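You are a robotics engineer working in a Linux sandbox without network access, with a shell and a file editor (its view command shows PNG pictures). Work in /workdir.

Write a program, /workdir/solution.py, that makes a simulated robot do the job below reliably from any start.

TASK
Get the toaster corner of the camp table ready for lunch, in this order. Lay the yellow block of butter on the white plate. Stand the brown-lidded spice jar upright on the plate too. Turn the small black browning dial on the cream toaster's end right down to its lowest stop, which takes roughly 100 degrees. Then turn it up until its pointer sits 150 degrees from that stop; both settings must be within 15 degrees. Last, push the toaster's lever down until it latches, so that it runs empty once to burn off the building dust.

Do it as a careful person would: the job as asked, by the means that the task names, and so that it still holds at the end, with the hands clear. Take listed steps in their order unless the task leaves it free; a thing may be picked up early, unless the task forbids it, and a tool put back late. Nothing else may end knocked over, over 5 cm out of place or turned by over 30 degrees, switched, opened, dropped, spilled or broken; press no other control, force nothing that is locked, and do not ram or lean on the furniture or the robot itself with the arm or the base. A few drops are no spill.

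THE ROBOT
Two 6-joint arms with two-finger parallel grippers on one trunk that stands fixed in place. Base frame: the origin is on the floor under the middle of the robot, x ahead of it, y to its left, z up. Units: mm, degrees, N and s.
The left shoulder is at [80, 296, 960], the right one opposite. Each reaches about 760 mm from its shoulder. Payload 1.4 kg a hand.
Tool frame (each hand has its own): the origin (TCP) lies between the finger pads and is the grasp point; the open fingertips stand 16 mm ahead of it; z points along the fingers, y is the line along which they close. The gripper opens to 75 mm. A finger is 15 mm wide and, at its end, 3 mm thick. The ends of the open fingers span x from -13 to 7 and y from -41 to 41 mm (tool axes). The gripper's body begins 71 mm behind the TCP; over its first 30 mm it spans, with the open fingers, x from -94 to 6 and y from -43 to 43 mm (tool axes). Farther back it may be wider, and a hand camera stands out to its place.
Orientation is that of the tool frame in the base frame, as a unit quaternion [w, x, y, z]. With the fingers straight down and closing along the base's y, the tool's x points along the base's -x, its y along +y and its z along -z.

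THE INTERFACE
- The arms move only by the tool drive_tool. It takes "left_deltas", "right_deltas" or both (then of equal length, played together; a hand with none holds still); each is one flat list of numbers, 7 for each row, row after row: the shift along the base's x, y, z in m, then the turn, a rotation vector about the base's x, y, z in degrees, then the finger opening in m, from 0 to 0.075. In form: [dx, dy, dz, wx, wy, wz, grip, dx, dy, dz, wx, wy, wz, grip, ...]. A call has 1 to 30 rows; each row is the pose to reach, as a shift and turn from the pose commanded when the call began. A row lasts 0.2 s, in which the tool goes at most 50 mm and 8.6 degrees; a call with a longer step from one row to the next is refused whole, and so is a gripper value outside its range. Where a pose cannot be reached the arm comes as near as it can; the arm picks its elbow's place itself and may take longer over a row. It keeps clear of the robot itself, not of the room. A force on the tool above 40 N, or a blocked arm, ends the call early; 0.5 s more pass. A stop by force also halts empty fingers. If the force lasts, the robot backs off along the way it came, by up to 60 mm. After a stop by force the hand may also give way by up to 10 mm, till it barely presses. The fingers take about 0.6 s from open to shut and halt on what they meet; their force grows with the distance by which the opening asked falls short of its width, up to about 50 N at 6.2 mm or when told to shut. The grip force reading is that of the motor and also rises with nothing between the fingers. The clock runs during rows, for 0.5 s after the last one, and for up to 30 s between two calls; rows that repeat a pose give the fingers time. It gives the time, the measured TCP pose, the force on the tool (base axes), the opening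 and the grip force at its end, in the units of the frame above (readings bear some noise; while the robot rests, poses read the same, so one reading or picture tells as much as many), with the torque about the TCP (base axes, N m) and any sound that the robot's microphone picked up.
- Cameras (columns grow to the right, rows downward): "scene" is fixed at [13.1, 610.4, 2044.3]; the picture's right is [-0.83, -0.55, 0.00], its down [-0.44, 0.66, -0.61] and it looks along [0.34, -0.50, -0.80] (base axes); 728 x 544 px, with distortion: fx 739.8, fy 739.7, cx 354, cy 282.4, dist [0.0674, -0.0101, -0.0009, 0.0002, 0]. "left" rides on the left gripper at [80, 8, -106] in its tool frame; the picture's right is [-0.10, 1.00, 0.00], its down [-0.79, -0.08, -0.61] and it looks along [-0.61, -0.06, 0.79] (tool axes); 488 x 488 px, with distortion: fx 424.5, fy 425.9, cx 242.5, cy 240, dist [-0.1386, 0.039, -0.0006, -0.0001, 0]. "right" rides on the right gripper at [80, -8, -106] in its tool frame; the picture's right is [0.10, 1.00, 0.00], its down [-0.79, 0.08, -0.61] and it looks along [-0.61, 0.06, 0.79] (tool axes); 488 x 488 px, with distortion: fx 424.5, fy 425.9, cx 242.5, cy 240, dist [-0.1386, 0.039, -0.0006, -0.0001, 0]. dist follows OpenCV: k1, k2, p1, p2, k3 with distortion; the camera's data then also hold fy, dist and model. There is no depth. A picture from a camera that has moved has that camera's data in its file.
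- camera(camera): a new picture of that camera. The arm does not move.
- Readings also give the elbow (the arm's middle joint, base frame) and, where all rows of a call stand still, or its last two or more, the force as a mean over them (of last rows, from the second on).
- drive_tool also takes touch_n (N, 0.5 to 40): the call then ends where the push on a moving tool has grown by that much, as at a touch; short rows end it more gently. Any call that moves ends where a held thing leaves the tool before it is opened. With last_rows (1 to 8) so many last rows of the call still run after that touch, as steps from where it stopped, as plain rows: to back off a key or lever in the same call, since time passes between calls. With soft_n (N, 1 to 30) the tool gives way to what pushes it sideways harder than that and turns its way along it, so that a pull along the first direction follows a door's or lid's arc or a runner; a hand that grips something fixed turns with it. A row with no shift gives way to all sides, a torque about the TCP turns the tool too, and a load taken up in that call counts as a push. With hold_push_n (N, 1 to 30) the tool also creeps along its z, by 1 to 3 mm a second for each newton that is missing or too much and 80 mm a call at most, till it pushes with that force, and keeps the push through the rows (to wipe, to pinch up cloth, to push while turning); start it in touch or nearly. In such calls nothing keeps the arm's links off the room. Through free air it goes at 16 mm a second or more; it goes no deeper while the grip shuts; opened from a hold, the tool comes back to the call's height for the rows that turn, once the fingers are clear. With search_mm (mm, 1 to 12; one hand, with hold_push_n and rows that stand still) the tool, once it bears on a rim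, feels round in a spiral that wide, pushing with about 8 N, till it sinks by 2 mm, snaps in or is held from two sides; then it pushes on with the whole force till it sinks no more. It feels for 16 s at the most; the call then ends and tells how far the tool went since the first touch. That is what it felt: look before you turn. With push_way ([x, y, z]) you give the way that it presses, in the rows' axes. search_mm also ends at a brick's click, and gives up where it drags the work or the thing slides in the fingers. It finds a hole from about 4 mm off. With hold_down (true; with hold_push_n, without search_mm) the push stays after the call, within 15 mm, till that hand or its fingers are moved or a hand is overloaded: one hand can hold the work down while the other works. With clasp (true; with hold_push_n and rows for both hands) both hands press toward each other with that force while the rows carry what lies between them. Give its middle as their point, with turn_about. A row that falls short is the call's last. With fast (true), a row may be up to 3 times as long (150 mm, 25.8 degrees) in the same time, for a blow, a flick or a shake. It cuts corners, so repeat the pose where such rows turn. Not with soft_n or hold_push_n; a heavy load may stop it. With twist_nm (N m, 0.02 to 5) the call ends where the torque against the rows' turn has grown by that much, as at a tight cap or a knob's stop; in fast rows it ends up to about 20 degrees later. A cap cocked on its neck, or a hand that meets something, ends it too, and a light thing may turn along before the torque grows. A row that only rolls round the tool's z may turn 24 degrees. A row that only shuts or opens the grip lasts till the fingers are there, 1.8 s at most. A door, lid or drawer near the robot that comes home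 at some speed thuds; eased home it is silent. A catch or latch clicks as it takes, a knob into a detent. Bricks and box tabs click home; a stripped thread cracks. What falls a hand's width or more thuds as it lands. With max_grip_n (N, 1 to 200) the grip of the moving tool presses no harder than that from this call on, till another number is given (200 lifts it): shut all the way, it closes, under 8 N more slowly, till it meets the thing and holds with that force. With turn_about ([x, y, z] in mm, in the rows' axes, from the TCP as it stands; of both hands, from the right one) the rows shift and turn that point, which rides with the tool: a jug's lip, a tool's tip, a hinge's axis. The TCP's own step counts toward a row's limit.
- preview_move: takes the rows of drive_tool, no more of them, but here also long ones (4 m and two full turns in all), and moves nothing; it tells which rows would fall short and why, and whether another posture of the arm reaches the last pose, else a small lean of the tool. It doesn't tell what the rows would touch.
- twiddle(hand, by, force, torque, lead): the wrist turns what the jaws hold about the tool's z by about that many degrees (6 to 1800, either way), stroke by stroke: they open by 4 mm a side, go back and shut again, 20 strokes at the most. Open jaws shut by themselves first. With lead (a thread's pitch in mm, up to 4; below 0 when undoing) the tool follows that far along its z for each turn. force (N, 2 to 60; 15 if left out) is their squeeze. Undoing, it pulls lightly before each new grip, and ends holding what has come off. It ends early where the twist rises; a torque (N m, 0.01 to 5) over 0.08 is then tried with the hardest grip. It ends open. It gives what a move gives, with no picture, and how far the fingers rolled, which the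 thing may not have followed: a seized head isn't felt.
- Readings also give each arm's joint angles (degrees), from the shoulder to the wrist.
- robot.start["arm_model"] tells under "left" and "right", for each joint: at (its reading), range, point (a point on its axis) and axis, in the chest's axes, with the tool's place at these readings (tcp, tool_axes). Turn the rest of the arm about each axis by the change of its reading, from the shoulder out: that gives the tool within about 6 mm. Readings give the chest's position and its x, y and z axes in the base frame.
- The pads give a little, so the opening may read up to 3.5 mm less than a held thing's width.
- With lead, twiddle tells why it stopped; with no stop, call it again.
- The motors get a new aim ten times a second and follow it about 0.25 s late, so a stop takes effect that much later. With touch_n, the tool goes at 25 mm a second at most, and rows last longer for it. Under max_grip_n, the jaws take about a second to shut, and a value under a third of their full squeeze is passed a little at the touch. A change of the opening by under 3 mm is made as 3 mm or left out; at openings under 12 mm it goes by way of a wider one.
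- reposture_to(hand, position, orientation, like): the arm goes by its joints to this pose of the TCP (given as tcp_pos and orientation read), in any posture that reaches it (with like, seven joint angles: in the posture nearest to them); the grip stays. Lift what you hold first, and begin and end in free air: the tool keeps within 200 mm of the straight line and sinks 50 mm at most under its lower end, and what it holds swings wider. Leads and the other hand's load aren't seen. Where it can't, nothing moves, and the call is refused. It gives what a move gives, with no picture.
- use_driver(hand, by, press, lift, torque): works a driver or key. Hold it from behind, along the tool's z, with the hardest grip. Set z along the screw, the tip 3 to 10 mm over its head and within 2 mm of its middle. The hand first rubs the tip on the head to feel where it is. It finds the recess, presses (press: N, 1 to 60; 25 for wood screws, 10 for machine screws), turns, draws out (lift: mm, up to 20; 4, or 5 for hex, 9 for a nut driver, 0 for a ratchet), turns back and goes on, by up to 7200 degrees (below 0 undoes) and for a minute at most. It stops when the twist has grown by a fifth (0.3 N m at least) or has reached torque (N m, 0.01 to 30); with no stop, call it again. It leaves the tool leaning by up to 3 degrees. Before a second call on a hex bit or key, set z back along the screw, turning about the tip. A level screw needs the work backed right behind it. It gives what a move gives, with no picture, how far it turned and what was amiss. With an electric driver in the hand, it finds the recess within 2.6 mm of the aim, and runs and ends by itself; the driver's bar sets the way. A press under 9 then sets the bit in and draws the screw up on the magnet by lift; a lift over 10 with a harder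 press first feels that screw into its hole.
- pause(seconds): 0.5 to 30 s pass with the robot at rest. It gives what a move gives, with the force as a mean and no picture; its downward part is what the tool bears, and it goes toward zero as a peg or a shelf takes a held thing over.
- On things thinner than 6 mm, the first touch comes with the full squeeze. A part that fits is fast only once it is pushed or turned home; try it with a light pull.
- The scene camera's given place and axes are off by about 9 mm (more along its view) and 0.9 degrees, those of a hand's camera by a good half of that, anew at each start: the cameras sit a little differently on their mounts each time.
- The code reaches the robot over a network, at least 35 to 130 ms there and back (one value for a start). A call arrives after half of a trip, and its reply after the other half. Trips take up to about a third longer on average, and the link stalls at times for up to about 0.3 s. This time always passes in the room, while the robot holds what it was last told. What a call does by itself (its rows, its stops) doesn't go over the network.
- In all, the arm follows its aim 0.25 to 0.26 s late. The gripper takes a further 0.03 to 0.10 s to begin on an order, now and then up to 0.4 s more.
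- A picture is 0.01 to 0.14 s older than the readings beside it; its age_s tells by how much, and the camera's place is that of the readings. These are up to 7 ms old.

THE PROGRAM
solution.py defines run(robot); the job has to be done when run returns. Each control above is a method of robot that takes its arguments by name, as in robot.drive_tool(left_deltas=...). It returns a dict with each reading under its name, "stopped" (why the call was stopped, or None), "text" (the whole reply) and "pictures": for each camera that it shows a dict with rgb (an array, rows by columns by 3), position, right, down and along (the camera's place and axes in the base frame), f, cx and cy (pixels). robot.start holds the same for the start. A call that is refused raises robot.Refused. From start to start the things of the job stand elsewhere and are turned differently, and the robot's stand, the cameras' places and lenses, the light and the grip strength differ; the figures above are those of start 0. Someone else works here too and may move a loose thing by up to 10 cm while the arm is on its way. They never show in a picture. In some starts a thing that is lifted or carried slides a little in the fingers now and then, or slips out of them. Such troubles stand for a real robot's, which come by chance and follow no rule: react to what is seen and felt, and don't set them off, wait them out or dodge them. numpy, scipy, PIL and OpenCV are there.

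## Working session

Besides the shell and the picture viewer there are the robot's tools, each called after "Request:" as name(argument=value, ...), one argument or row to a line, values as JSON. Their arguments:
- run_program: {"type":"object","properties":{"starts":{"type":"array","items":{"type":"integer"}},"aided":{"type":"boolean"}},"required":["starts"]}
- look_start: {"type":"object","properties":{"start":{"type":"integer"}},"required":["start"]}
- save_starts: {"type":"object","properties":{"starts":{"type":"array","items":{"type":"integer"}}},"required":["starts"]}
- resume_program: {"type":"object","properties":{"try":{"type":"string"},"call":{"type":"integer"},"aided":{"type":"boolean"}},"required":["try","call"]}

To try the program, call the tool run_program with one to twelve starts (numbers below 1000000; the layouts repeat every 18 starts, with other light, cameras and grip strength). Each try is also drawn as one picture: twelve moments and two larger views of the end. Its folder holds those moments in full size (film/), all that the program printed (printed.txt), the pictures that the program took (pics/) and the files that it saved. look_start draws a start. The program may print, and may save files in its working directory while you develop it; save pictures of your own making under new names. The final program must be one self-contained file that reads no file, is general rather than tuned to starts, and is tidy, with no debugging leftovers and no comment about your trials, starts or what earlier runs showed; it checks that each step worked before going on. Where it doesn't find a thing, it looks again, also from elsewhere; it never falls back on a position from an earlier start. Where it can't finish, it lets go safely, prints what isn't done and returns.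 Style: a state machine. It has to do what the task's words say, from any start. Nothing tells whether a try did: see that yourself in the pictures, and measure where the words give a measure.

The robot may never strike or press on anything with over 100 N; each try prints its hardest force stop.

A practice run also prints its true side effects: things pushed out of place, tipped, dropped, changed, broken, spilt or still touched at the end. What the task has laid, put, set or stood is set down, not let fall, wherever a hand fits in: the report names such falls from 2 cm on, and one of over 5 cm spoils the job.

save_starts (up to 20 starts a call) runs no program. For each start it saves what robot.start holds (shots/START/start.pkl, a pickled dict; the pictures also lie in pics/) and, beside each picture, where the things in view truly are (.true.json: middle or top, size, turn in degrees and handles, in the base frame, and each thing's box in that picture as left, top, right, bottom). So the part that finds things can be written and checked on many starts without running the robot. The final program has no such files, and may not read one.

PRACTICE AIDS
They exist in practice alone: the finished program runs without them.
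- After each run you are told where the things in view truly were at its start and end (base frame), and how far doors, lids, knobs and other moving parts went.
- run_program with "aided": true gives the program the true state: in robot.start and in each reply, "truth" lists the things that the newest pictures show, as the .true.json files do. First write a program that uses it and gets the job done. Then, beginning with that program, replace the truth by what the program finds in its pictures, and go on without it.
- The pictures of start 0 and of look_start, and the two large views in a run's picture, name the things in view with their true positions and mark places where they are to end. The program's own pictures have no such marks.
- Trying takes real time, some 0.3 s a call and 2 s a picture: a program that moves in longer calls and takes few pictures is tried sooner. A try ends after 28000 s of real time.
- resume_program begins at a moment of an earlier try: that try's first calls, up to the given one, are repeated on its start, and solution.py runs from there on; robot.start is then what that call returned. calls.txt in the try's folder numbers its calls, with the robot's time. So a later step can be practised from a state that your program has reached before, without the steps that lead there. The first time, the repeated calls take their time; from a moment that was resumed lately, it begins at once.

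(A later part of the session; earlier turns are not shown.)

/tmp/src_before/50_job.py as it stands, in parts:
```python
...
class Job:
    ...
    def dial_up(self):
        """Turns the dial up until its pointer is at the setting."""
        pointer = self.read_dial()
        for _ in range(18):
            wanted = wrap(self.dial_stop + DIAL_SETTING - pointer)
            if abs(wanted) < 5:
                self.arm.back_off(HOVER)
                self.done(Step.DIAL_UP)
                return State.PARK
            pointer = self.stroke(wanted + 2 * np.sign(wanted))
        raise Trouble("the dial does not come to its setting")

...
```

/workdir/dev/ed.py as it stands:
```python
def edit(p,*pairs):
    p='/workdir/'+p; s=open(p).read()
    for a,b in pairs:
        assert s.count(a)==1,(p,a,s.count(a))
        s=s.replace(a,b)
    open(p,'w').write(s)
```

View /workdir/runs/049_start1028/film.png

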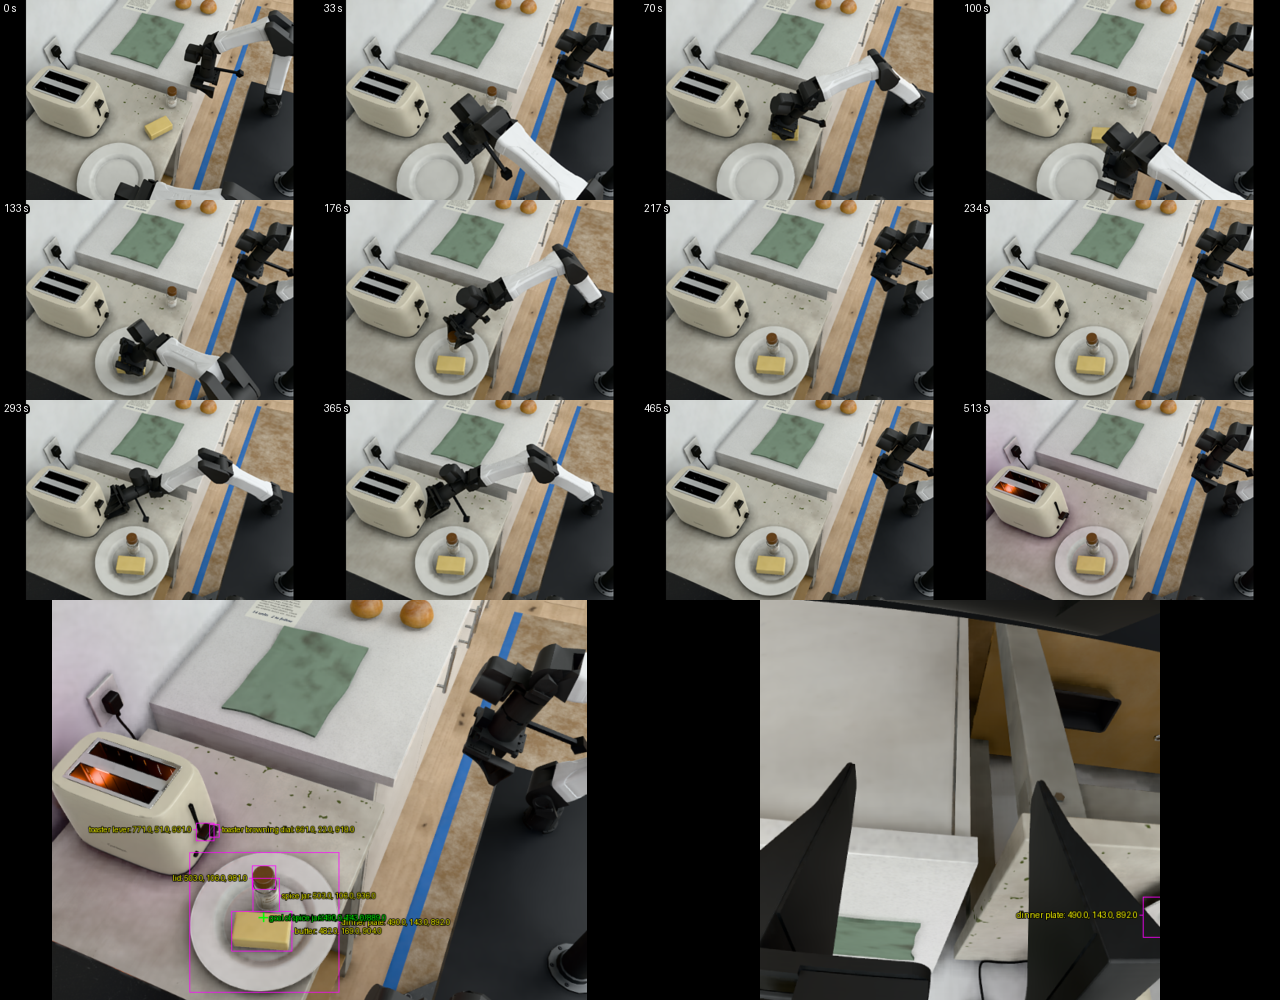

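```bash
cd /workdir; awk '/== REACH_DIAL/{f=1} f' runs/049_start1028/notes.txt | grep "pointer\|==\|n6 \|locate" | cut -c1-210 | head -120
```

```text
[17] == REACH_DIAL
[21]   locate dark 3 (array([659.7,  24.2, 879.9]), 1.9, [1.0, 0.88])
[22] == DIAL_DOWN
[23]   locate dark 3 (array([669.1,  23.6, 880.2]), 0.8, [0.95, 0.93])
[23]   pointer 103.3174397801387
[25]   locate dark 3 (array([669.2,  20.6, 880.8]), 1.0, [0.89, 0.97])
[25]   pointer 100.8186096396243
[31]   locate dark 3 (array([672.9,  25.4, 879.9]), 0.3, [0.89, 0.94])
[31]   pointer 72.85994541541062
[33]   locate dark 3 (array([665.7,  22.3, 879.8]), 1.3, [0.9, 0.94])
[33]   pointer 72.0548090723148
[41]   locate dark 3 (array([673.1,  26. , 880.1]), 0.3, [0.9, 0.95])
[41]   pointer 49.96759834534681
[43]   locate dark 3 (array([665.4,  22. , 880. ]), 1.2, [0.91, 0.93])
[43]   pointer 48.31168217554481
[48]   locate dark 3 (array([673.4,  25.9, 879.6]), 0.4, [0.89, 0.94])
[48]   pointer 20.175859758243252
[50]   locate dark 3 (array([665.6,  22.2, 880.1]), 1.1, [0.9, 0.93])
[50]   pointer 19.52400387570577
[55]   locate dark 3 (array([672.1,  25.7, 880.3]), 0.4, [0.87, 0.92])
[55]   pointer -2.6252100349024734
[57]   locate dark 3 (array([666.9,  23. , 879.4]), 1.1, [0.89, 0.95])
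[57]   pointer -2.2564856755968754
[60]  r t310 n6 at [654.  21. 921.] off [-0.3  1.2  0.8  0.8 -0.1 -0. ] dq [  1.5  -3.1  -6.3  19.9   5.7 -13.8] strain [ 0.1  0.3 -1.2  1.   1.1 -0.9] F [-7. -3. -2.] gap 23.5 11.2
[62]   locate dark 3 (array([669.9,  26.6, 880.7]), 0.5, [0.86, 0.91])
[62]   pointer -3.887127433180407
[62] == DIAL_UP
[63]   locate dark 3 (array([669.2,  23.9, 880. ]), 0.7, [0.86, 0.92])
[63]   pointer -3.8646888645355117
[65]   locate dark 3 (array([669.8,  25.2, 879.6]), 0.8, [0.92, 0.91])
[65]   pointer -2.929333918297115
[72]   locate dark 3 (array([666.6,  21.8, 880.2]), 1.1, [0.89, 0.96])
[72]   pointer 21.203152720077053
[74]   locate dark 3 (array([673.1,  26.4, 879.7]), 0.8, [0.85, 0.93])
[74]   pointer 20.392460510057965
[81]   locate dark 3 (array([666.1,  20.1, 880.4]), 0.7, [0.9, 0.93])
[81]   pointer 48.04267973460315
[83]   locate dark 3 (array([671.9,  27.5, 879.6]), 0.6, [0.82, 0.95])
[83]   pointer 46.95958528606172
[90]   locate dark 3 (array([665.8,  21.5, 880.4]), 0.9, [0.88, 0.97])
[90]   pointer 74.42960056745966
[92]   locate dark 3 (array([672. ,  26.5, 879.9]), 0.5, [0.89, 0.92])
[92]   pointer 75.86868589438227
[100]   locate dark 3 (array([666. ,  22.2, 880.2]), 1.0, [0.88, 0.95])
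[100]   pointer 100.05737320226977
[102]   locate dark 3 (array([672. ,  26.2, 879.9]), 0.3, [0.91, 0.92])
[102]   pointer 101.08437253921014
[109]   locate dark 3 (array([665.8,  22.3, 880.3]), 1.0, [0.87, 0.95])
[109]   pointer 128.62537725641468
[111]   locate dark 3 (array([672.5,  25.8, 880.7]), 0.6, [0.9, 0.96])
[111]   pointer 130.36046098977667
[119]   locate dark 3 (array([667.9,  21.6, 879.3]), 1.0, [0.86, 0.95])
[119]   pointer 152.85688926553166
[121]   locate dark 3 (array([668.7,  25.3, 881.2]), 0.8, [0.85, 0.96])
[121]   pointer 153.00831848425383
[127]  r t398 n6 at [654.  21. 919.] off [ 0.3  1.6 -1.9  0.5 -0.2 -0.5] dq [ 0.9 -2.2 -3.7 12.   3.4 -8.2] strain [ 0.   0.  -0.8  1.   0.7 -0.6] F [ 0. -0. -3.] gap 23.5 10.8
[129]   locate dark 3 (array([670.7,  24.4, 879.4]), 0.6, [0.85, 0.94])
[129]   pointer 152.48636866143198
[131]   locate dark 3 (array([669.3,  20.8, 879.1]), 0.7, [0.9, 0.98])
[131]   pointer 152.4490525102175
[135]  r t408 n6 at [654.  22. 921.] off [-0.5  2.4  0.2  1.1  0.2 -0. ] dq [ 0.9 -1.8 -4.1 12.3  3.2 -8.7] strain [-0.1  0.1 -1.1  0.7  0.9 -1.2] F [ 0.  1. -3.] gap 23.5 16.9
[137]   locate dark 3 (array([669. ,  26.2, 880.8]), 0.5, [0.86, 0.93])
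[137]   pointer 152.60765106791584
[139]   locate dark 3 (array([669.2,  21.4, 878.9]), 0.9, [0.89, 0.96])
[139]   pointer 152.04825717395505
[143]  r t416 n6 at [654.  21. 921.] off [-0.3  2.2  0.4  1.3  0.2 -0.2] dq [ 1.  -1.9 -3.4 11.1  3.7 -8.2] strain [ 0.   0.  -1.2  0.8  0.9 -1.5] F [-0.  0. -2.] gap 23.2 26.3
[145]   locate dark 3 (array([669.1,  27. , 881.2]), 0.7, [0.85, 0.91])
[145]   pointer 152.51728335790963
[147]   locate dark 3 (array([669.3,  21.1, 879.2]), 0.8, [0.91, 0.96])
[147]   pointer 151.85711600104744
[150]  r t425 n6 at [654.  22. 920.] off [-0.3  2.6 -0.5  0.5  0.2 -0. ] dq [ 0.8 -1.8 -4.  12.   3.1 -8.5] strain [-0.1  0.1 -0.7  0.3  0.7 -0.9] F [ 3.  1. -1.] gap 23.2 26.8
[152]   locate dark 3 (array([669.7,  25.9, 880.6]), 0.6, [0.86, 0.94])
[152]   pointer 153.20646988836228
[154]   locate dark 3 (array([669.2,  21.9, 878.8]), 0.9, [0.89, 0.96])
[154]   pointer 152.77363898942286
[159]  r t435 n6 at [654.  20. 921.] off [ 0.2  1.3  0.3  1.   0.1 -0.1] dq [ 0.9 -1.9 -4.2 12.9  3.4 -8.8] strain [-0.1 -0.  -0.8  0.7  1.3 -1.1] F [ 1.  0. -1.] gap 23.2 27.2
[161]   locate dark 3 (array([669.6,  25.7, 881.3]), 0.5, [0.85, 0.94])
[161]   pointer 152.86759721570047
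[163]   locate dark 3 (array([668.8,  22.5, 879. ]), 0.9, [0.88, 0.95])
[163]   pointer 153.03602940449886
[168]  r t445 n6 at [654.  21. 920.] off [ 0.2  2.   0.   0.5 -0.1 -0.5] dq [ 0.9 -1.9 -4.2 13.   3.4 -9.1] strain [-0.2 -0.3 -0.7  0.8  0.4 -1.1] F [ 0.  0. -0.] gap 23.2 27.0
[170]   locate dark 3 (array([669.8,  25.7, 881.2]), 0.6, [0.87, 0.95])
[170]   pointer 144.12400291222056
[171] == PARK
[174] == SURVEY
[175]   locate dark 3 (array([668.8,  22.9, 879.4]), 0.3, [1.0, 0.93])
[175]   locate bright 1 (array([488.3, 143.3, 882.5]), 0.9, [1.0, 0.99])
[175]   locate yellow 1 (array([482. , 167.5, 880.6]), 18.6, [0.88, 0.99])
[176]   locate brown 1 (array([501.5, 107.9, 889.6]), -4.5, [1.0, 0.97])
[176] == CHOOSE
[176] == REACH_LEVER
[179]   locate dark 4 (array([670.7,  26.2, 877.2]), -0.1, [1.0, 0.8])
[183] == PRESS_LEVER
[192] == PARK
[194] == CHECK_LEVER
[195]   locate dark 1 None
[195]   locate dark 1 (array([670. ,  24.9, 804.9]), 0.3, [1.0, 0.69])
```

```bash
cd /workdir; python3 - <<'E'
exec(open('dev/ed.py').read())
edit('src/50_job.py',
("            if abs(wanted) < 5:\n","            if abs(wanted) < (9 if self.stalls else 5):     # a detent undoes small turns\n"))
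E
grep -h "click" runs/049_start1028/notes.txt runs/048_start1030/notes.txt | cut -c1-50,170-330 | head -20
for s in 1029 1032 1033 1034; do echo "--- $s"; awk '/== REACH_LEVER/{f=1} f' runs/048_start$s/notes.txt | grep -v locate | cut -c1-260; done
```

```text
[39]  r t276 n12 at [657.  21. 921.] off [ 2.5  1.gap 23.5 11.0 heard: click
[53]  r t300 n12 at [656.  20. 921.] off [ 1.9  0.gap 23.5 11.0 heard: click
[79]  r t334 n12 at [650.  17. 918.] off [-3.8 -1.gap 23.5 11.4 heard: click
[98]  r t361 n12 at [651.  17. 918.] off [-3.5 -1.gap 23.8 10.7 heard: click
[118]  r t388 n2 at [652.  18. 917.] off [ 1.4 -0.: click
[114]  r t229 n18 at [651.   8. 922.] off [-5.6  0 gap 23.1 12.0 heard: click
[123]  r t243 n12 at [653.   8. 919.] off [-3.6  0 gap 23.1 11.9 heard: click
[150]  r t283 n18 at [659.   5. 917.] off [ 2.7 -2p 23.1 11.7 heard: click
[158]  r t298 n18 at [659.   7. 917.] off [ 2.7  0p 22.9 11.6 heard: click
[168]  r t313 n12 at [655.   8. 917.] off [-0.8  0 gap 22.4 11.5 heard: click
--- 1029
[173] == REACH_LEVER
[176]  l t353 n62 at [665.  55. 991.] off [ 4.4  4.3 -0.5  0.3 -0.  -0.3] dq [ 26.7  87.4 -77.4 -48.4  18.3  16.1] strain [-0.  -0.3  0.6 -0.2 -0.2  0.3] F [-6.  4. -2.] gap 75.0 0.0
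[177]   correct left by [-3.2 -2.6 -2.8 -3.1 -1.9 -0.4] error [17.6 -0.2 -3.1 -0.3 -0.2  1.9]
[178]  l t355 n7 at [ 680.   51. 1067.] off [-0.6  0.4 -5.9  0.1  0.6 -0.1] dq [  1.5  -5.9   5.2 -17.6   6.7  -8.5] strain [ 0.1 -0.1 -0.8  0.5  0.1  0.2] F [ 8. -3.  2.] gap 0.0 38.5
[179]  l t356 n1 at [ 680.   50. 1072.] off [-1.  -0.4 -1.1  0.3  0.2  0.3] dq [ 0.1  0.  -0.9  0.2  0.3 -0.1] strain [-0.2 -0.1 -0.7  0.1 -0.5  0.2] F [-2.  2. -3.] gap 0.0 39.2
[180]  l t357 n4 at [ 710.   51. 1068.] off [ 0.5  0.8  5.2 -0.3 -0.8  0.2] dq [ -1.6   8.7 -13.1   3.8  -1.9  -0.4] strain [-0.1  0.3 -1.   0.8 -0.6  0.3] F [-14.   6.  -5.] gap 0.0 38.9
[181]  l t358 n1 at [ 710.   50. 1066.] off [-0.2 -0.5  3.5 -0.2 -0.2 -0.2] dq [ 0.   0.3  0.   0.5 -0.2  0.1] strain [-0.1  0.3 -0.4  0.4 -0.3  0.2] F [ 6. -3.  1.] gap 0.0 38.3
[182]  l t358 n1 at [ 709.   49. 1064.] off [-0.8 -1.2  1.2  0.  -0.1 -0.1] dq [ 0.   0.3  0.   0.1  0.3 -0. ] strain [-0.2  0.4 -0.4  0.4 -0.4  0.3] F [-4.  2. -0.] gap 0.0 39.2
[182] == PRESS_LEVER
[183]  l t360 n3 at [ 713.   50. 1056.] off [ 2.7 -0.3  5.3 -0.6 -1.4  0.2] dq [-0.1 -0.8  4.4 -3.7 -0.1 -0. ] strain [-0.2  0.4 -0.4  1.9 -0.5  0.3] F [14. -7.  4.] gap 0.0 37.9
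[184]  l t361 n3 at [ 711.   49. 1055.] off [ 0.7 -1.2 11.2 -0.9 -1.7 -0.2] dq [ 0.  -0.3  2.  -0.2 -0.2  0. ] strain [-0.2  1.1 -0.7  3.4 -0.4  0.2] F [ 8. -4.  4.] gap 0.0 38.3
[185]  l t362 n3 at [ 711.   51. 1054.] off [ 1.3  0.5 10.3 -0.3 -0.9  0.6] dq [-0.   0.7 -0.1  1.3  0.2 -0. ] strain [-0.2  1.   1.   2.7 -1.   0.2] F [-8.  3.  1.] gap 0.0 39.4
[186]  l t364 n3 at [ 714.   50. 1054.] off [ 3.6 -0.1 12.1 -1.1 -2.2  0.2] dq [-0.1 -0.2  2.2 -1.1 -0.6 -0. ] strain [-0.1  1.3  1.2  4.7 -1.1  0.2] F [ 6. -3.  5.] gap 0.0 38.5
[187]  l t365 n3 at [ 711.   47. 1047.] off [ 0.8 -3.3  5.7 -0.5 -1.1 -0.6] dq [ 0.1  0.3  0.2  2.1 -0.1  0.1] strain [-0.3  1.5  1.1  5.9 -0.7  0.5] F [ 3. -2.  6.] gap 0.0 38.3
[188]  l t371 n30 at [ 717.   52. 1053.] off [ 7.1  1.3 38.5 -3.1 -5.6  1.1] dq [-0.1  0.   6.4 -5.1  0.4  0.2] strain [ 0.   1.6  0.9  4.1 -1.2 -0.2] F [-7.  3. -0.] gap 0.0 38.2
[189]  l t372 n3 at [ 710.   49. 1054.] off [ 0.  -1.8 -6.6  0.7  0.7 -0.8] dq [  0.2   2.3 -11.2  15.1  -0.8  -0.5] strain [-0.   1.2  0.7  4.  -0.5  0.4] F [-4.  2.  1.] gap 0.0 38.1
[190]  l t375 n10 at [ 637.   48. 1080.] off [-0.6 -1.4 -4.5  0.8  0.4 -0.1] dq [  3.8 -19.1  25.1  -5.5   3.6   1.3] strain [-0.2 -0.3 -0.1 -0.1 -0.3  0.5] F [10. -5.  2.] gap 0.0 38.4
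[190] == PARK
[192]  l t388 n60 at [194. 300. 984.] off [-0.6 -0.1 -0.3  0.3 -0.9  0.3] dq [-30.9 -71.6  58.3  69.  -27.2  -6.8] strain [-0.8  0.7 -0.6  0.2 -0.8 -0.2] F [ 2. -1.  2.] gap 74.9 0.1
[192] == CHECK_LEVER
[193] TROUBLE in check_lever the lever has come up again
[193] == RECOVER
[194]  l t389 n2 at [194. 300. 984.] off [-0. -0. -0. -0.  0. -0.] dq [0. 0. 0. 0. 0. 0.] strain [-0.8  0.7 -0.6  0.2 -0.8 -0.2] F [ 0. -1.  1.] gap 74.9 0.0
[195]  l t390 n3 at [192. 300. 984.] off [-1.9  0.4 -0.2  0.1 -0.1 -0.1] dq [0. 0. 0. 0. 0. 0.] strain [-0.   0.6 -0.2 -0.2 -0.1  0.1] F [ 2. -3.  3.] gap 74.9 0.0
[195] == PARK
[195] == SURVEY
[197] == CHOOSE
[197] == REACH_LEVER
[200]  l t406 n64 at [666.  49. 986.] off [ 2.8 -1.7 -2.7  0.3 -0.3 -0.1] dq [ 27.1  90.6 -80.5 -47.7  20.8  13.7] strain [-0.1 -0.3  0.4  0.2 -0.3  0.5] F [-7.  5. -2.] gap 74.9 0.0
[201]   correct left by [-0.2  0.1 -0.  -0.  -0.3 -0. ] error [17.4 -0.1 -3.1 -0.3 -0.4  1.9]
[202]  l t408 n7 at [ 679.   50. 1065.] off [-1.1 -0.1 -5.9  0.4  0.9  0.2] dq [  0.8  -9.9  13.8 -24.8   4.2  -7.8] strain [-0.2 -0.4  0.  -0.3 -0.6  0.3] F [10. -6.  2.] gap 0.0 38.4
[203]  l t409 n1 at [ 681.   52. 1068.] off [ 0.5  1.1 -2.6  0.2  0.2 -0.2] dq [-0.1 -0.3  0.  -0.8 -0.3 -0.2] strain [-0.1 -0.4 -0.4 -0.  -0.3  0.5] F [12. -7.  2.] gap 0.0 38.7
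[204]  l t410 n4 at [ 709.   50. 1068.] off [-0.8 -0.2  6.2 -0.3 -0.4  0.2] dq [ -1.3   8.2 -12.6   4.1  -1.2  -0.2] strain [-0.2 -0.1  0.1 -0.4 -0.5  0.4] F [-9.  5. -3.] gap 0.0 38.4
[205]  l t411 n1 at [ 709.   50. 1063.] off [-0.7 -0.7  0.4 -0.   0.1 -0.3] dq [-0.1  0.5 -0.   0.2 -0.2 -0.1] strain [-0.2  0.   0.1 -0.6 -0.2  0.4] F [-14.   6.  -5.] gap 0.0 39.0
[205] == PRESS_LEVER
[206]  l t412 n3 at [ 712.   50. 1055.] off [ 2.2 -0.5  5.2 -0.6 -1.2  0.1] dq [-0.  -0.4  3.8 -3.7  0.2 -0.1] strain [-0.1  0.   0.1  0.7 -0.3  0.4] F [0. 0. 1.] gap 0.0 37.3
[207]  l t414 n3 at [ 711.   50. 1055.] off [ 1.8 -0.8 11.5 -0.9 -1.9 -0. ] dq [ 0.  -0.1  1.8 -0.3 -0.1  0. ] strain [-0.1  0.5  0.   2.5 -0.3  0.5] F [ 7. -5.  3.] gap 0.0 38.7
[208]  l t415 n3 at [ 711.   48. 1054.] off [ 1.5 -2.1 10.6 -1.  -1.8 -0.1] dq [0.  0.5 0.  1.7 0.  0.1] strain [-0.2  0.9  0.1  4.1 -0.3  0.4] F [ 2. -1.  4.] gap 0.0 38.5
[209]  l t416 n3 at [ 711.   52. 1053.] off [ 1.3  1.1 11.3 -0.6 -1.3  0.5] dq [-0.1  0.4  0.4  1.2  0.  -0.1] strain [-0.2  1.2  0.9  4.4 -0.8  0.4] F [-3.  1.  3.] gap 0.0 38.4
[210]  l t417 n3 at [ 711.   50. 1049.] off [ 1.4 -0.4  8.2 -0.5 -1.3  0. ] dq [ 0.   0.3  1.   0.1 -0.5 -0.1] strain [-0.2  1.5  1.1  5.4 -0.8  0.5] F [ 2. -1.  6.] gap 0.0 38.6
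[211]  l t419 n3 at [ 711.   49. 1043.] off [ 1.  -1.1  6.  -0.7 -1.1 -0. ] dq [ 0.   0.3  1.   0.2 -0.   0.2] strain [-0.2  1.8  0.8  6.6 -0.7  0.4] F [ 3. -3.  7.] gap 0.0 38.7
[212] TROUBLE in follow the left arm was stopped: stopped in row 18 (left hand): the force on the tool passed its limit at 40 N (the readings are from after the stop); the commanded pose is now the measured one
[212] TROUBLE in press_lever the left arm was stopped: stopped in row 18 (left hand): the force on the tool passed its limit at 40 N (the readings are from after the stop); the commanded pose is now the measured one
[212] == RECOVER
[213]  l t424 n2 at [706.  53. 977.] off [-2.6  0.5 -6.   0.6  1.4 -0.1] dq [0. 0. 0. 0. 0. 0.] strain [-0.  -0.  -0.  -1.5  0.1 -0.1] F [ 2. -1.  1.] gap 74.7 0.0
[214]  l t427 n10 at [629.  55. 992.] off [ -3.6   2.3 -14.3   1.3   2.8  -0.5] dq [  4.  -16.7  21.5  -4.2   3.9   1.3] strain [ 0.2 -0.5 -0.1 -2.6  0.7 -0.1] F [ 8. -2.  1.] gap 74.7 0.0
[214] == PARK
[216]  l t440 n60 at [198. 302. 979.] off [ 3.5  2.  -5.3  0.8 -0.9 -0.7] dq [-30.9 -72.6  40.9  85.5 -27.8  -7. ] strain [ 0.  -0.  -1.6  1.   0.1  0.6] F [ 2. -0.  2.] gap 74.7 0.0
[216] == CHECK_LEVER
--- 1032
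[175] == REACH_LEVER
[177]  r t317 n57 at [581. -40. 996.] off [ 0.   2.6 -4.8  0.2  0.5 -0.3] dq [ 31.2  84.1 -78.  -36.6  11.8   8.8] strain [ 0.1 -0.   0.1 -0.   0.1 -0.3] F [-6. -4. -2.] gap 75.1 0.1
[178]   correct right by [-2.7  1.7  1.6 -1.5 -0.4 -1.5] error [ -6.1 -23.1  -0.6  -0.1   0.8  -3.8]
[179]  r t319 n7 at [ 609.  -35. 1075.] off [-0.9  0.3 -3.2 -0.2  0.3  0.2] dq [ -1.1  -9.1  11.6 -23.6  -0.7  -4.7] strain [ 0.  -0.1 -0.1 -0.2  0.2 -0.2] F [10.  6.  3.] gap 0.0 39.9
[180]  r t320 n4 at [ 637.  -28. 1067.] off [ 0.3 -0.1  2.1 -0.2 -0.2 -0. ] dq [ -0.9   7.9 -10.5   2.2  -0.6  -0.3] strain [ 0.  -0.2  0.4 -0.5 -0.   0.1] F [-8. -4. -4.] gap 0.0 39.8
[180] == PRESS_LEVER
[181]  r t322 n3 at [ 638.  -28. 1058.] off [ 1.6  0.7  5.8  0.6 -1.2 -0.2] dq [-0.  -0.7  4.2 -3.4 -0.2  0.3] strain [-0.   0.2  0.   0.9 -0.2  0.1] F [7. 4. 4.] gap 0.0 40.3
[182]  r t323 n3 at [ 640.  -26. 1057.] off [ 3.6  2.  10.7  1.5 -1.6 -0. ] dq [-0.   0.1  1.4 -0.2 -0.2 -0. ] strain [ 0.1  0.3  0.6  2.3  0.1 -0.4] F [3. 2. 3.] gap 0.0 39.4
[183]  r t324 n3 at [ 639.  -25. 1054.] off [ 2.3  3.   9.4  0.7 -1.8  0.1] dq [ 0.1  0.1  0.9  1.1  0.3 -0.5] strain [-0.1  0.5  0.8  3.8 -0.  -0.2] F [5. 3. 4.] gap 0.0 40.2
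[184]  r t325 n3 at [ 639.  -28. 1047.] off [ 1.8 -0.   5.   0.4 -1.   0. ] dq [-0.2  0.1  0.9  0.9 -0.1  0.2] strain [-0.   0.7  0.7  4.8  0.  -0. ] F [-2. -0.  3.] gap 0.0 40.1
[185]  r t326 n3 at [ 639.  -26. 1043.] off [ 2.5  1.9  7.9  0.7 -1.4 -0.1] dq [ 0.1  0.1  1.7 -0.7  0.1  0.1] strain [-0.1  0.8  1.   6.  -0.2 -0. ] F [8. 5. 7.] gap 0.0 40.4
[186]  r t327 n3 at [ 638.  -30. 1038.] off [ 1.2 -2.   6.4  0.5 -0.5 -0.2] dq [-0.1  0.1  1.3  0.2 -0.2 -0. ] strain [ 0.1  1.2  1.3  6.  -0.1 -0.2] F [6. 4. 6.] gap 0.0 39.8
[187] TROUBLE in follow the right arm was stopped: stopped in row 21 (right hand): the force on the tool passed its limit at 50 N (the readings are from after the stop); the commanded pose is now the measured one
[187] TROUBLE in press_lever the right arm was stopped: stopped in row 21 (right hand): the force on the tool passed its limit at 50 N (the readings are from after the stop); the commanded pose is now the measured one
[187] == RECOVER
[188]  r t333 n2 at [630. -30. 984.] off [-2.3 -0.6 -3.8 -0.5  1.   0.2] dq [0. 0. 0. 0. 0. 0.] strain [ 0.  -0.   0.1 -1.2  0.2 -0. ] F [0. 0. 0.] gap 75.1 0.1
[189]  r t336 n10 at [ 558.  -48. 1010.] off [ -4.7  -1.7 -13.5  -1.3   2.2   0.2] dq [  2.4 -17.   17.5  -0.3   2.2   1. ] strain [-0.1 -0.5 -0.4 -1.8  0.1 -0. ] F [6. 4. 0.] gap 75.1 0.0
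[189] == PARK
[191]  r t348 n52 at [ 172. -324.  983.] off [ 1.3 -1.3 -3.7 -0.2 -0.9  0.3] dq [-32.  -65.   39.   74.  -13.   -4.5] strain [ 0.4  0.4 -1.6  0.3  0.2  0.8] F [2. 1. 2.] gap 75.1 0.1
[191] == CHECK_LEVER
--- 1033
[170] == REACH_LEVER
[172]  r t326 n57 at [635. -53. 985.] off [ 0.2  1.6 -4.3  0.1  0.3  0.1] dq [ 23.   88.9 -77.  -49.4   6.1   4.5] strain [-0.1  0.2 -0.1  0.2 -0.2 -0.1] F [3. 1. 2.] gap 75.0 0.0
[173]   correct right by [ 1.5  2.2 -2.7  0.2 -0.4 -0.9] error [-17.2  13.    5.8   0.8  -2.9  -0.9]
[174]  r t328 n7 at [ 650.  -52. 1065.] off [-1.6 -1.6 -5.6 -0.7  0.6 -0.2] dq [ -0.1 -11.2  14.7 -23.4   0.5  -2.9] strain [-0.  -0.1 -0.2 -0.2 -0.4  0.1] F [10.  6.  4.] gap 0.0 34.5
[175]  r t329 n1 at [ 651.  -49. 1068.] off [-0.3  1.5 -3.3  0.2  0.4  0.3] dq [-0.  -0.1  0.  -1.1 -0.3  0.2] strain [-0.  -0.3 -0.3 -0.2 -0.  -0.1] F [-2. -1. -2.] gap 0.0 34.3
[176]  r t331 n4 at [ 679.  -42. 1068.] off [-0.2  0.1  5.2  0.1 -0.6  0. ] dq [ -0.4   8.8 -13.9   5.2   0.   -0.3] strain [-0.1  0.1 -0.3  0.  -0.1 -0. ] F [-15.  -6.  -4.] gap 0.0 34.4
[177]  r t332 n1 at [ 679.  -42. 1066.] off [-0.3 -0.1  3.7  0.2 -0.3 -0. ] dq [-0.   0.4 -0.   0.3 -0.1  0.1] strain [-0.1  0.3 -0.2 -0.  -0.1 -0.1] F [-9. -3. -2.] gap 0.0 34.9
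[178]  r t332 n1 at [ 680.  -42. 1063.] off [ 0.2  0.1  0.2  0.1 -0.1  0. ] dq [ 0.   0.3  0.   0.1  0.  -0.1] strain [-0.   0.3 -0.2  0.1 -0.  -0.2] F [-10.  -3.  -1.] gap 0.0 34.4
[178] == PRESS_LEVER
[179]  r t334 n3 at [ 681.  -42. 1053.] off [ 1.4  0.2  2.2  0.1 -0.8  0.1] dq [ 0.  -0.3  3.3 -3.   0.  -0. ] strain [-0.   0.4 -0.5  1.2  0.   0.1] F [8. 4. 2.] gap 0.0 35.0
[180]  r t335 n3 at [ 683.  -42. 1051.] off [ 3.2  0.5 10.8  0.9 -1.9 -0.2] dq [ 0.   0.   2.  -1.1  0.   0.3] strain [ 0.   0.6 -0.2  2.8 -0.2 -0.1] F [-0.  0.  1.] gap 0.0 34.5
[181]  r t336 n3 at [ 682.  -39. 1050.] off [ 2.   3.3 11.1  0.6 -1.7  0.4] dq [ 0.   0.2  0.6  1.3 -0.2 -0.2] strain [-0.2  0.7  0.5  3.8  0.   0.1] F [6. 3. 5.] gap 0.0 34.6
[182]  r t337 n3 at [ 682.  -43. 1048.] off [ 2.8 -0.6  9.3  0.5 -1.4 -0.2] dq [-0.2  0.1  0.9  0.8  0.2  0.2] strain [-0.1  0.8  1.   4.7 -0.1  0.1] F [4. 2. 4.] gap 0.0 34.8
[183]  r t338 n3 at [ 680.  -41. 1042.] off [ 0.8  1.8  6.7  0.7 -0.9  0.1] dq [ 0.1  0.2  1.1  0.3 -0.1  0. ] strain [-0.1  1.   1.2  5.3  0.  -0.1] F [-3. -1.  4.] gap 0.0 34.0
[184]  r t340 n3 at [ 682.  -44. 1039.] off [ 2.9 -1.3  8.8  0.4 -1.5 -0.3] dq [-0.1  0.3  1.3 -0.5  0.1 -0.3] strain [-0.   1.3  1.5  6.5 -0.3  0.1] F [4. 2. 7.] gap 0.0 34.0
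[185]  r t346 n30 at [ 686.  -38. 1050.] off [ 6.1  4.5 35.3  2.6 -5.6  0.2] dq [ 0.1  0.6  3.3 -2.3 -0.3  0.2] strain [-0.2  1.4  0.4  4.5  0.1 -0.4] F [-1. -0.  1.] gap 0.0 34.4
[186]  r t347 n3 at [ 679.  -46. 1051.] off [-1.  -4.  -9.1 -1.3  1.4 -0.4] dq [-0.1  1.  -9.6 14.7  0.1 -0.2] strain [-0.   1.1  0.5  3.  -0.3  0.2] F [-9. -3. -1.] gap 0.0 33.8
[187]  r t350 n10 at [ 608.  -64. 1078.] off [ 0.3  0.1 -1.2 -0.2  0.1  0. ] dq [  1.2 -19.8  25.7  -5.9   1.2   0.4] strain [-0.  -0.2  0.1 -0.1 -0.   0.1] F [10.  3.  2.] gap 0.0 34.6
[187] == PARK
[189]  r t361 n51 at [ 158. -286.  994.] off [-1.4  1.2  0.1  0.1 -0.7  0.1] dq [-23.5 -67.3  49.7  73.9  -7.7  -1.4] strain [-0.5  0.8 -0.2 -0.1 -0.  -0.2] F [2. 2. 3.] gap 74.8 0.2
[189] == CHECK_LEVER
[190] TROUBLE in check_lever the lever has come up again
[190] == RECOVER
[191]  r t362 n2 at [ 159. -286.  993.] off [ 0.1  0.  -0.1 -0.1 -0.  -0. ] dq [0. 0. 0. 0. 0. 0.] strain [-0.7  0.8 -0.2 -0.1 -0.2 -0.4] F [1. 2. 2.] gap 74.8 0.1
[192]  r t364 n3 at [ 157. -285.  994.] off [-1.5  0.6  0.1  0.1 -0.3  0. ] dq [0. 0. 0. 0. 0. 0.] strain [-0.2  0.7 -0.2 -0.1  0.1 -0.2] F [1. 0. 3.] gap 74.8 0.0
[192] == PARK
[192] == SURVEY
[194] == CHOOSE
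[194] == REACH_LEVER
[196]  r t377 n56 at [637. -56. 983.] off [ 1.5 -1.9 -6.3 -0.4  0.5 -0.3] dq [ 21.7  89.5 -77.6 -49.2   5.1   3.1] strain [-0.  -0.1  0.2 -0.4 -0.2 -0.1] F [-6. -2. -2.] gap 74.8 0.1
[197]   correct right by [ 0.1 -0.1  0.1  0.  -0.2 -0. ] error [-17.1  13.    5.9   0.8  -3.1  -1. ]
[198]  r t379 n7 at [ 650.  -49. 1068.] off [-1.3  0.7 -3.2 -0.3  0.1  0.3] dq [  0.4 -11.2  15.2 -24.5   0.8  -1.9] strain [-0.1 -0.3  0.  -0.2 -0.1  0.1] F [8. 3. 2.] gap 0.0 34.4
[199]  r t381 n4 at [ 679.  -43. 1066.] off [-0.6 -0.2  3.2  0.4 -0.1  0.1] dq [ -0.5   9.  -14.    4.8  -0.2   0.2] strain [-0.   0.  -0.  -0.2  0.1 -0.2] F [-14.  -6.  -3.] gap 0.0 33.7
[200]  r t382 n1 at [ 680.  -42. 1065.] off [-0.   0.7  2.6  0.  -0.4  0.2] dq [ 0.1  0.3 -0.  -0.1  0.2 -0.3] strain [-0.1  0.2 -0.1  0.1  0.2  0. ] F [0. 0. 0.] gap 0.0 34.4
[201]  r t382 n1 at [ 681.  -44. 1063.] off [ 1.1 -1.3  0.9  0.3 -0.2 -0.4] dq [-0.   0.1 -0.   0.3  0.1  0.2] strain [ 0.   0.1 -0.1  0.4 -0.  -0.3] F [-1. -1. -0.] gap 0.0 34.4
[201] == PRESS_LEVER
[202]  r t384 n3 at [ 679.  -41. 1053.] off [-0.2  1.4  2.6 -0.2 -0.1  0.1] dq [ 0.1 -0.2  3.1 -2.5 -0.2 -0.3] strain [-0.2 -0.   0.8 -0.3 -0.2 -0.1] F [6. 1. 2.] gap 0.0 34.4
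[203]  r t385 n3 at [ 682.  -43. 1052.] off [ 2.3 -0.2 10.7  0.8 -2.1 -0.1] dq [-0.2 -0.2  3.1 -2.9 -0.1  0.2] strain [-0.1  0.6  0.2  1.9 -0.2 -0.1] F [2. 1. 0.] gap 0.0 34.6
[204]  r t386 n3 at [ 681.  -40. 1051.] off [ 1.1  2.2 11.1  0.9 -1.6  0.3] dq [ 0.1  0.6 -0.3  1.9 -0.   0. ] strain [-0.1  1.1  0.4  3.   0.1 -0.2] F [-10.  -4.   1.] gap 0.0 34.5
[205]  r t387 n3 at [ 682.  -44. 1050.] off [ 2.8 -1.5 11.   0.3 -1.8 -0.3] dq [-0.1  0.5  0.4  0.9  0.3 -0.2] strain [-0.   1.4  0.6  4.2 -0.2  0.1] F [-4. -2.  4.] gap 0.0 34.3
[206]  r t388 n3 at [ 680.  -40. 1045.] off [ 0.7  2.4  7.7  0.7 -1.2  0.3] dq [ 0.1  0.4  0.4  1.  -0.3  0.3] strain [-0.1  1.8  0.7  5.1  0.1 -0. ] F [-1. -1.  4.] gap 0.0 34.5
[207]  r t390 n3 at [ 681.  -44. 1041.] off [ 1.9 -1.8  7.5  0.2 -0.8 -0.3] dq [-0.1  0.3  1.  -0.   0.3 -0.1] strain [ 0.   1.9  1.4  5.2 -0.1  0.1] F [1. 1. 6.] gap 0.0 34.7
[208]  r t396 n30 at [ 678.  -41. 1007.] off [-1.1  1.8 -7.1 -0.3  0.8  0.2] dq [ 0.1  0.5  4.4 -4.1 -0.2  0.1] strain [-0.1 -0.3 -0.1 -0.   0.1 -0.3] F [-3. -2. -3.] gap 0.0 34.7
[209]  r t398 n4 at [ 681.  -45. 1056.] off [ 1.8 -3.1 -4.5 -0.3  0.2 -0.6] dq [ -0.2  -0.6 -10.3  10.    0.1  -0. ] strain [ 0.  -0.6 -0.4  0.3 -0.4 -0.2] F [-0.  1. -4.] gap 0.0 34.4
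[210]  r t400 n10 at [ 610.  -64. 1080.] off [-0.4  0.1 -2.5 -0.3  0.2  0.2] dq [  1.2 -19.9  26.3  -6.4   1.2   0.3] strain [-0.  -0.1 -0.2  0.   0.1  0.3] F [8. 3. 3.] gap 0.0 34.6
[210] == PARK
[212]  r t412 n51 at [ 159. -287.  996.] off [-0.7  0.2  2.  -0.  -0.8  0.2] dq [-23.4 -67.1  48.8  76.   -7.5  -1.7] strain [-0.1  0.7 -0.1 -0.2  0.1  0.4] F [2. 1. 2.] gap 75.0 0.0
[212] == CHECK_LEVER
--- 1034
[164] == REACH_LEVER
[166]  l t338 n57 at [ 577.   72. 1003.] off [ 5.5  1.7 -0.6  0.3 -0.5  0. ] dq [ 28.2  80.9 -76.1 -32.7  15.2  17. ] strain [-0.2 -0.4  1.   0.2 -0.4 -0. ] F [-2.  0.  0.] gap 74.5 0.1
[167]   correct left by [-1.1 -0.9  2.  -0.7  0.8  1.2] error [-8.8 16.1 -6.2  1.2  2.   1.8]
[168]  l t341 n7 at [ 603.   69. 1072.] off [-1.8  1.2 -7.3  0.3  1.  -0.4] dq [  0.7  -8.7  11.3 -23.4   4.6  -7. ] strain [-0.  -0.2 -0.2  0.1  0.2 -0.1] F [-2.  2. -2.] gap 0.0 42.8
[169]  l t341 n1 at [ 606.   69. 1083.] off [ 1.3  1.1  2.8  0.  -0.5  0.1] dq [ 0.2  0.2 -1.1 -0.1  0.6 -0. ] strain [ 0.1 -0.1 -0.1  0.5  0.1  0.2] F [-9.  6. -6.] gap 0.0 43.5
[170]  l t343 n4 at [ 630.   66. 1065.] off [-2.1 -0.   0.3  0.1  0.3 -0. ] dq [-1.2  6.9 -7.6  1.  -1.3 -0.3] strain [-0.   0.2 -0.3  0.  -0.   0.1] F [-8.  5. -4.] gap 0.0 43.8
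[170] == PRESS_LEVER
[171]  l t344 n3 at [ 634.   64. 1060.] off [ 2.  -1.8  7.1 -0.7 -1.3  0.1] dq [-0.1 -0.3  3.5 -3.6 -0.1 -0.1] strain [-0.1  0.4 -0.1  1.1 -0.2  0. ] F [ 1. -0.  2.] gap 0.0 43.8
[172]  l t345 n3 at [ 635.   65. 1060.] off [ 3.4 -0.5 11.4 -0.8 -1.9  0. ] dq [-0.1  0.   1.6 -0.1 -0.2 -0.1] strain [-0.   0.7  0.3  2.5 -0.2  0.2] F [ 5. -4.  4.] gap 0.0 43.6
[173]  l t347 n3 at [ 634.   63. 1058.] off [ 2.2 -3.  10.7 -1.2 -1.7  0.2] dq [0.1 0.3 0.6 1.2 0.  0.2] strain [-0.2  0.9  0.8  3.7 -0.4 -0.2] F [ 5. -1.  5.] gap 0.0 43.6
[174]  l t348 n3 at [ 635.   66. 1056.] off [ 3.   0.3  9.8 -0.7 -1.5  0.2] dq [-0.2  0.2  0.8  0.9 -0.2 -0.4] strain [-0.1  1.1  1.4  4.5 -0.5 -0.2] F [ 6. -4.  7.] gap 0.0 43.1
[175]  l t349 n3 at [ 634.   63. 1048.] off [ 1.8 -2.6  4.1 -0.5 -1.1 -0.2] dq [ 0.1  0.1  1.2  0.3 -0.2  0. ] strain [-0.2  1.2  1.3  5.8 -0.5 -0.1] F [ 3. -2.  8.] gap 0.0 43.9
[176]  l t356 n30 at [ 641.   67. 1058.] off [ 8.8  1.6 41.  -3.  -5.7  0.9] dq [-0.1 -0.1  6.3 -5.   0.1  0.1] strain [ 0.4  1.9  1.1  3.3 -0.5 -0.2] F [-6.  4. -1.] gap 0.0 43.6
[177]  l t357 n3 at [ 633.   60. 1058.] off [ 0.6 -6.2 -4.8  0.2  0.4 -0.7] dq [  0.4   2.6 -10.5  14.3  -0.5  -0.3] strain [-0.   0.8  2.1  3.  -0.3 -0.1] F [-7.  4. -0.] gap 0.0 43.8
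[178]  l t360 n10 at [ 566.   66. 1098.] off [ 0.5  0.1 -2.6  0.1  0.2 -0.1] dq [  3.4 -15.7  14.7   1.5   3.    1.5] strain [ 0.1 -0.1 -0.2  0.1  0.2  0. ] F [ 9. -6.  3.] gap 0.0 43.6
[178] == PARK
[180]  l t372 n55 at [167. 316. 982.] off [-1.1 -0.6  0.6  0.3 -0.6 -0.2] dq [-31.3 -64.7  58.8  54.5 -21.6 -10.9] strain [-0.6  0.6 -0.3  0.  -0.2 -0.4] F [ 2. -2.  2.] gap 74.9 0.0
[180] == CHECK_LEVER
[181] TROUBLE in check_lever the lever has come up again
[181] == RECOVER
[182]  l t373 n2 at [167. 316. 982.] off [-0.1  0.   0.  -0.  -0.   0.1] dq [0. 0. 0. 0. 0. 0.] strain [-0.6  0.6 -0.3 -0.  -0.2 -0.5] F [ 2. -1.  2.] gap 74.9 0.0
[183]  l t374 n3 at [166. 316. 982.] off [-1.5  0.3 -0.1  0.   0.   0. ] dq [0. 0. 0. 0. 0. 0.] strain [ 0.1  0.4 -0.1 -0.2  0.   0.1] F [ 1. -2.  2.] gap 74.9 0.0
[183] == PARK
[183] == SURVEY
[185] == CHOOSE
[185] == REACH_LEVER
[187]  l t389 n60 at [ 574.   61. 1001.] off [ 2.4 -3.4 -2.3 -0.2 -0.1 -0.1] dq [ 29.3  83.2 -78.7 -31.5  19.2  20.6] strain [ 0.  -0.6  0.9 -0.2  0.1 -0. ] F [-6.  4. -2.] gap 74.9 0.1
[188]   correct left by [ 0.7  1.   0.5 -0.   0.1 -0.5] error [-8.1 17.1 -5.6  1.2  2.1  1.3]
[189]  l t391 n7 at [ 604.   65. 1076.] off [-1.   0.4 -3.6  0.2  0.3  0.2] dq [  0.7  -8.1   9.5 -21.8   7.1  -7.6] strain [-0.1 -0.3 -0.2  0.2 -0.3 -0.2] F [ 7. -4.  3.] gap 0.0 43.5
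[190]  l t393 n4 at [ 631.   65. 1067.] off [-0.6  0.5  1.9  0.1 -0.1 -0.1] dq [-1.6  6.7 -8.2  0.7 -1.7 -0.9] strain [-0.1 -0.1 -0.2  0.2 -0.3 -0. ] F [-13.   8.  -6.] gap 0.0 43.5
[190] == PRESS_LEVER
[191]  l t394 n3 at [ 635.   64. 1061.] off [ 2.5 -0.7  7.7 -0.7 -1.  -0.1] dq [ 0.  -0.5  3.9 -3.3  0.   0.2] strain [-0.  -0.1  0.7  0.5 -0.1 -0.1] F [ 7. -4.  3.] gap 0.0 43.7
[192]  l t395 n3 at [ 633.   63. 1060.] off [ 1.3 -2.2 11.5 -1.2 -1.9 -0.2] dq [ 0.1 -0.2  2.2 -0.8  0.2 -0. ] strain [-0.1  0.8  0.2  2.3  0.1 -0.1] F [ 9. -5.  5.] gap 0.0 44.1
[193]  l t396 n3 at [ 634.   65. 1059.] off [ 2.2  0.5 10.7 -0.2 -1.2  0.7] dq [-0.1  0.8 -0.3  1.7  0.2 -0. ] strain [-0.1  0.6  2.1  1.8 -0.7 -0.1] F [ 1. -1.  4.] gap 0.0 43.7
[194]  l t398 n3 at [ 636.   64. 1059.] off [ 3.5 -0.3 12.  -1.1 -2.5  0.3] dq [-0.1 -0.2  2.2 -0.8 -0.8  0. ] strain [-0.1  1.3  1.4  4.5 -1.   0.1] F [ 7. -4.  5.] gap 0.0 43.8
[195]  l t399 n3 at [ 632.   62. 1055.] off [ 0.  -2.3  8.4 -1.  -0.9 -0.3] dq [ 0.   0.8 -0.7  2.7 -0.3  0.2] strain [-0.2  1.8  1.7  4.9 -0.6 -0.3] F [ 0. -0.  5.] gap 0.0 44.0
[196]  l t406 n30 at [ 633.   69. 1016.] off [ 1.2  4.  -1.2  0.5  0.2  0.2] dq [-0.1  0.   7.9 -6.7  0.4 -0.3] strain [ 0.2 -0.1 -0.3  0.1 -0.3  0.4] F [-5.  3. -3.] gap 0.0 44.1
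[197]  l t407 n4 at [ 631.   63. 1065.] off [-0.9 -1.8  1.6 -0.3  0.1  0.2] dq [  0.3   1.3 -12.8  11.3   0.    0.5] strain [ 0.  -0.3  0.4 -0.6 -0.5 -0.1] F [-10.   5.  -4.] gap 0.0 43.6
[198]  l t410 n10 at [ 564.   62. 1104.] off [ 0.6 -0.8 -2.9  0.3  0.1 -0.2] dq [  4.3 -14.8  13.6   2.1   3.8   2.1] strain [-0.  -0.2 -0.3  0.4  0.1  0.3] F [ 8. -5.  4.] gap 0.0 43.9
[198] == PARK
[200]  l t423 n59 at [167. 317. 984.] off [-2.1 -0.5  2.3  0.1 -0.4  0.2] dq [-33.7 -66.8  63.1  51.  -29.2 -15.1] strain [-0.4  0.6 -0.1 -0.2 -0.2 -0.3] F [ 2. -1.  2.] gap 74.9 0.0
[200] == CHECK_LEVER
```

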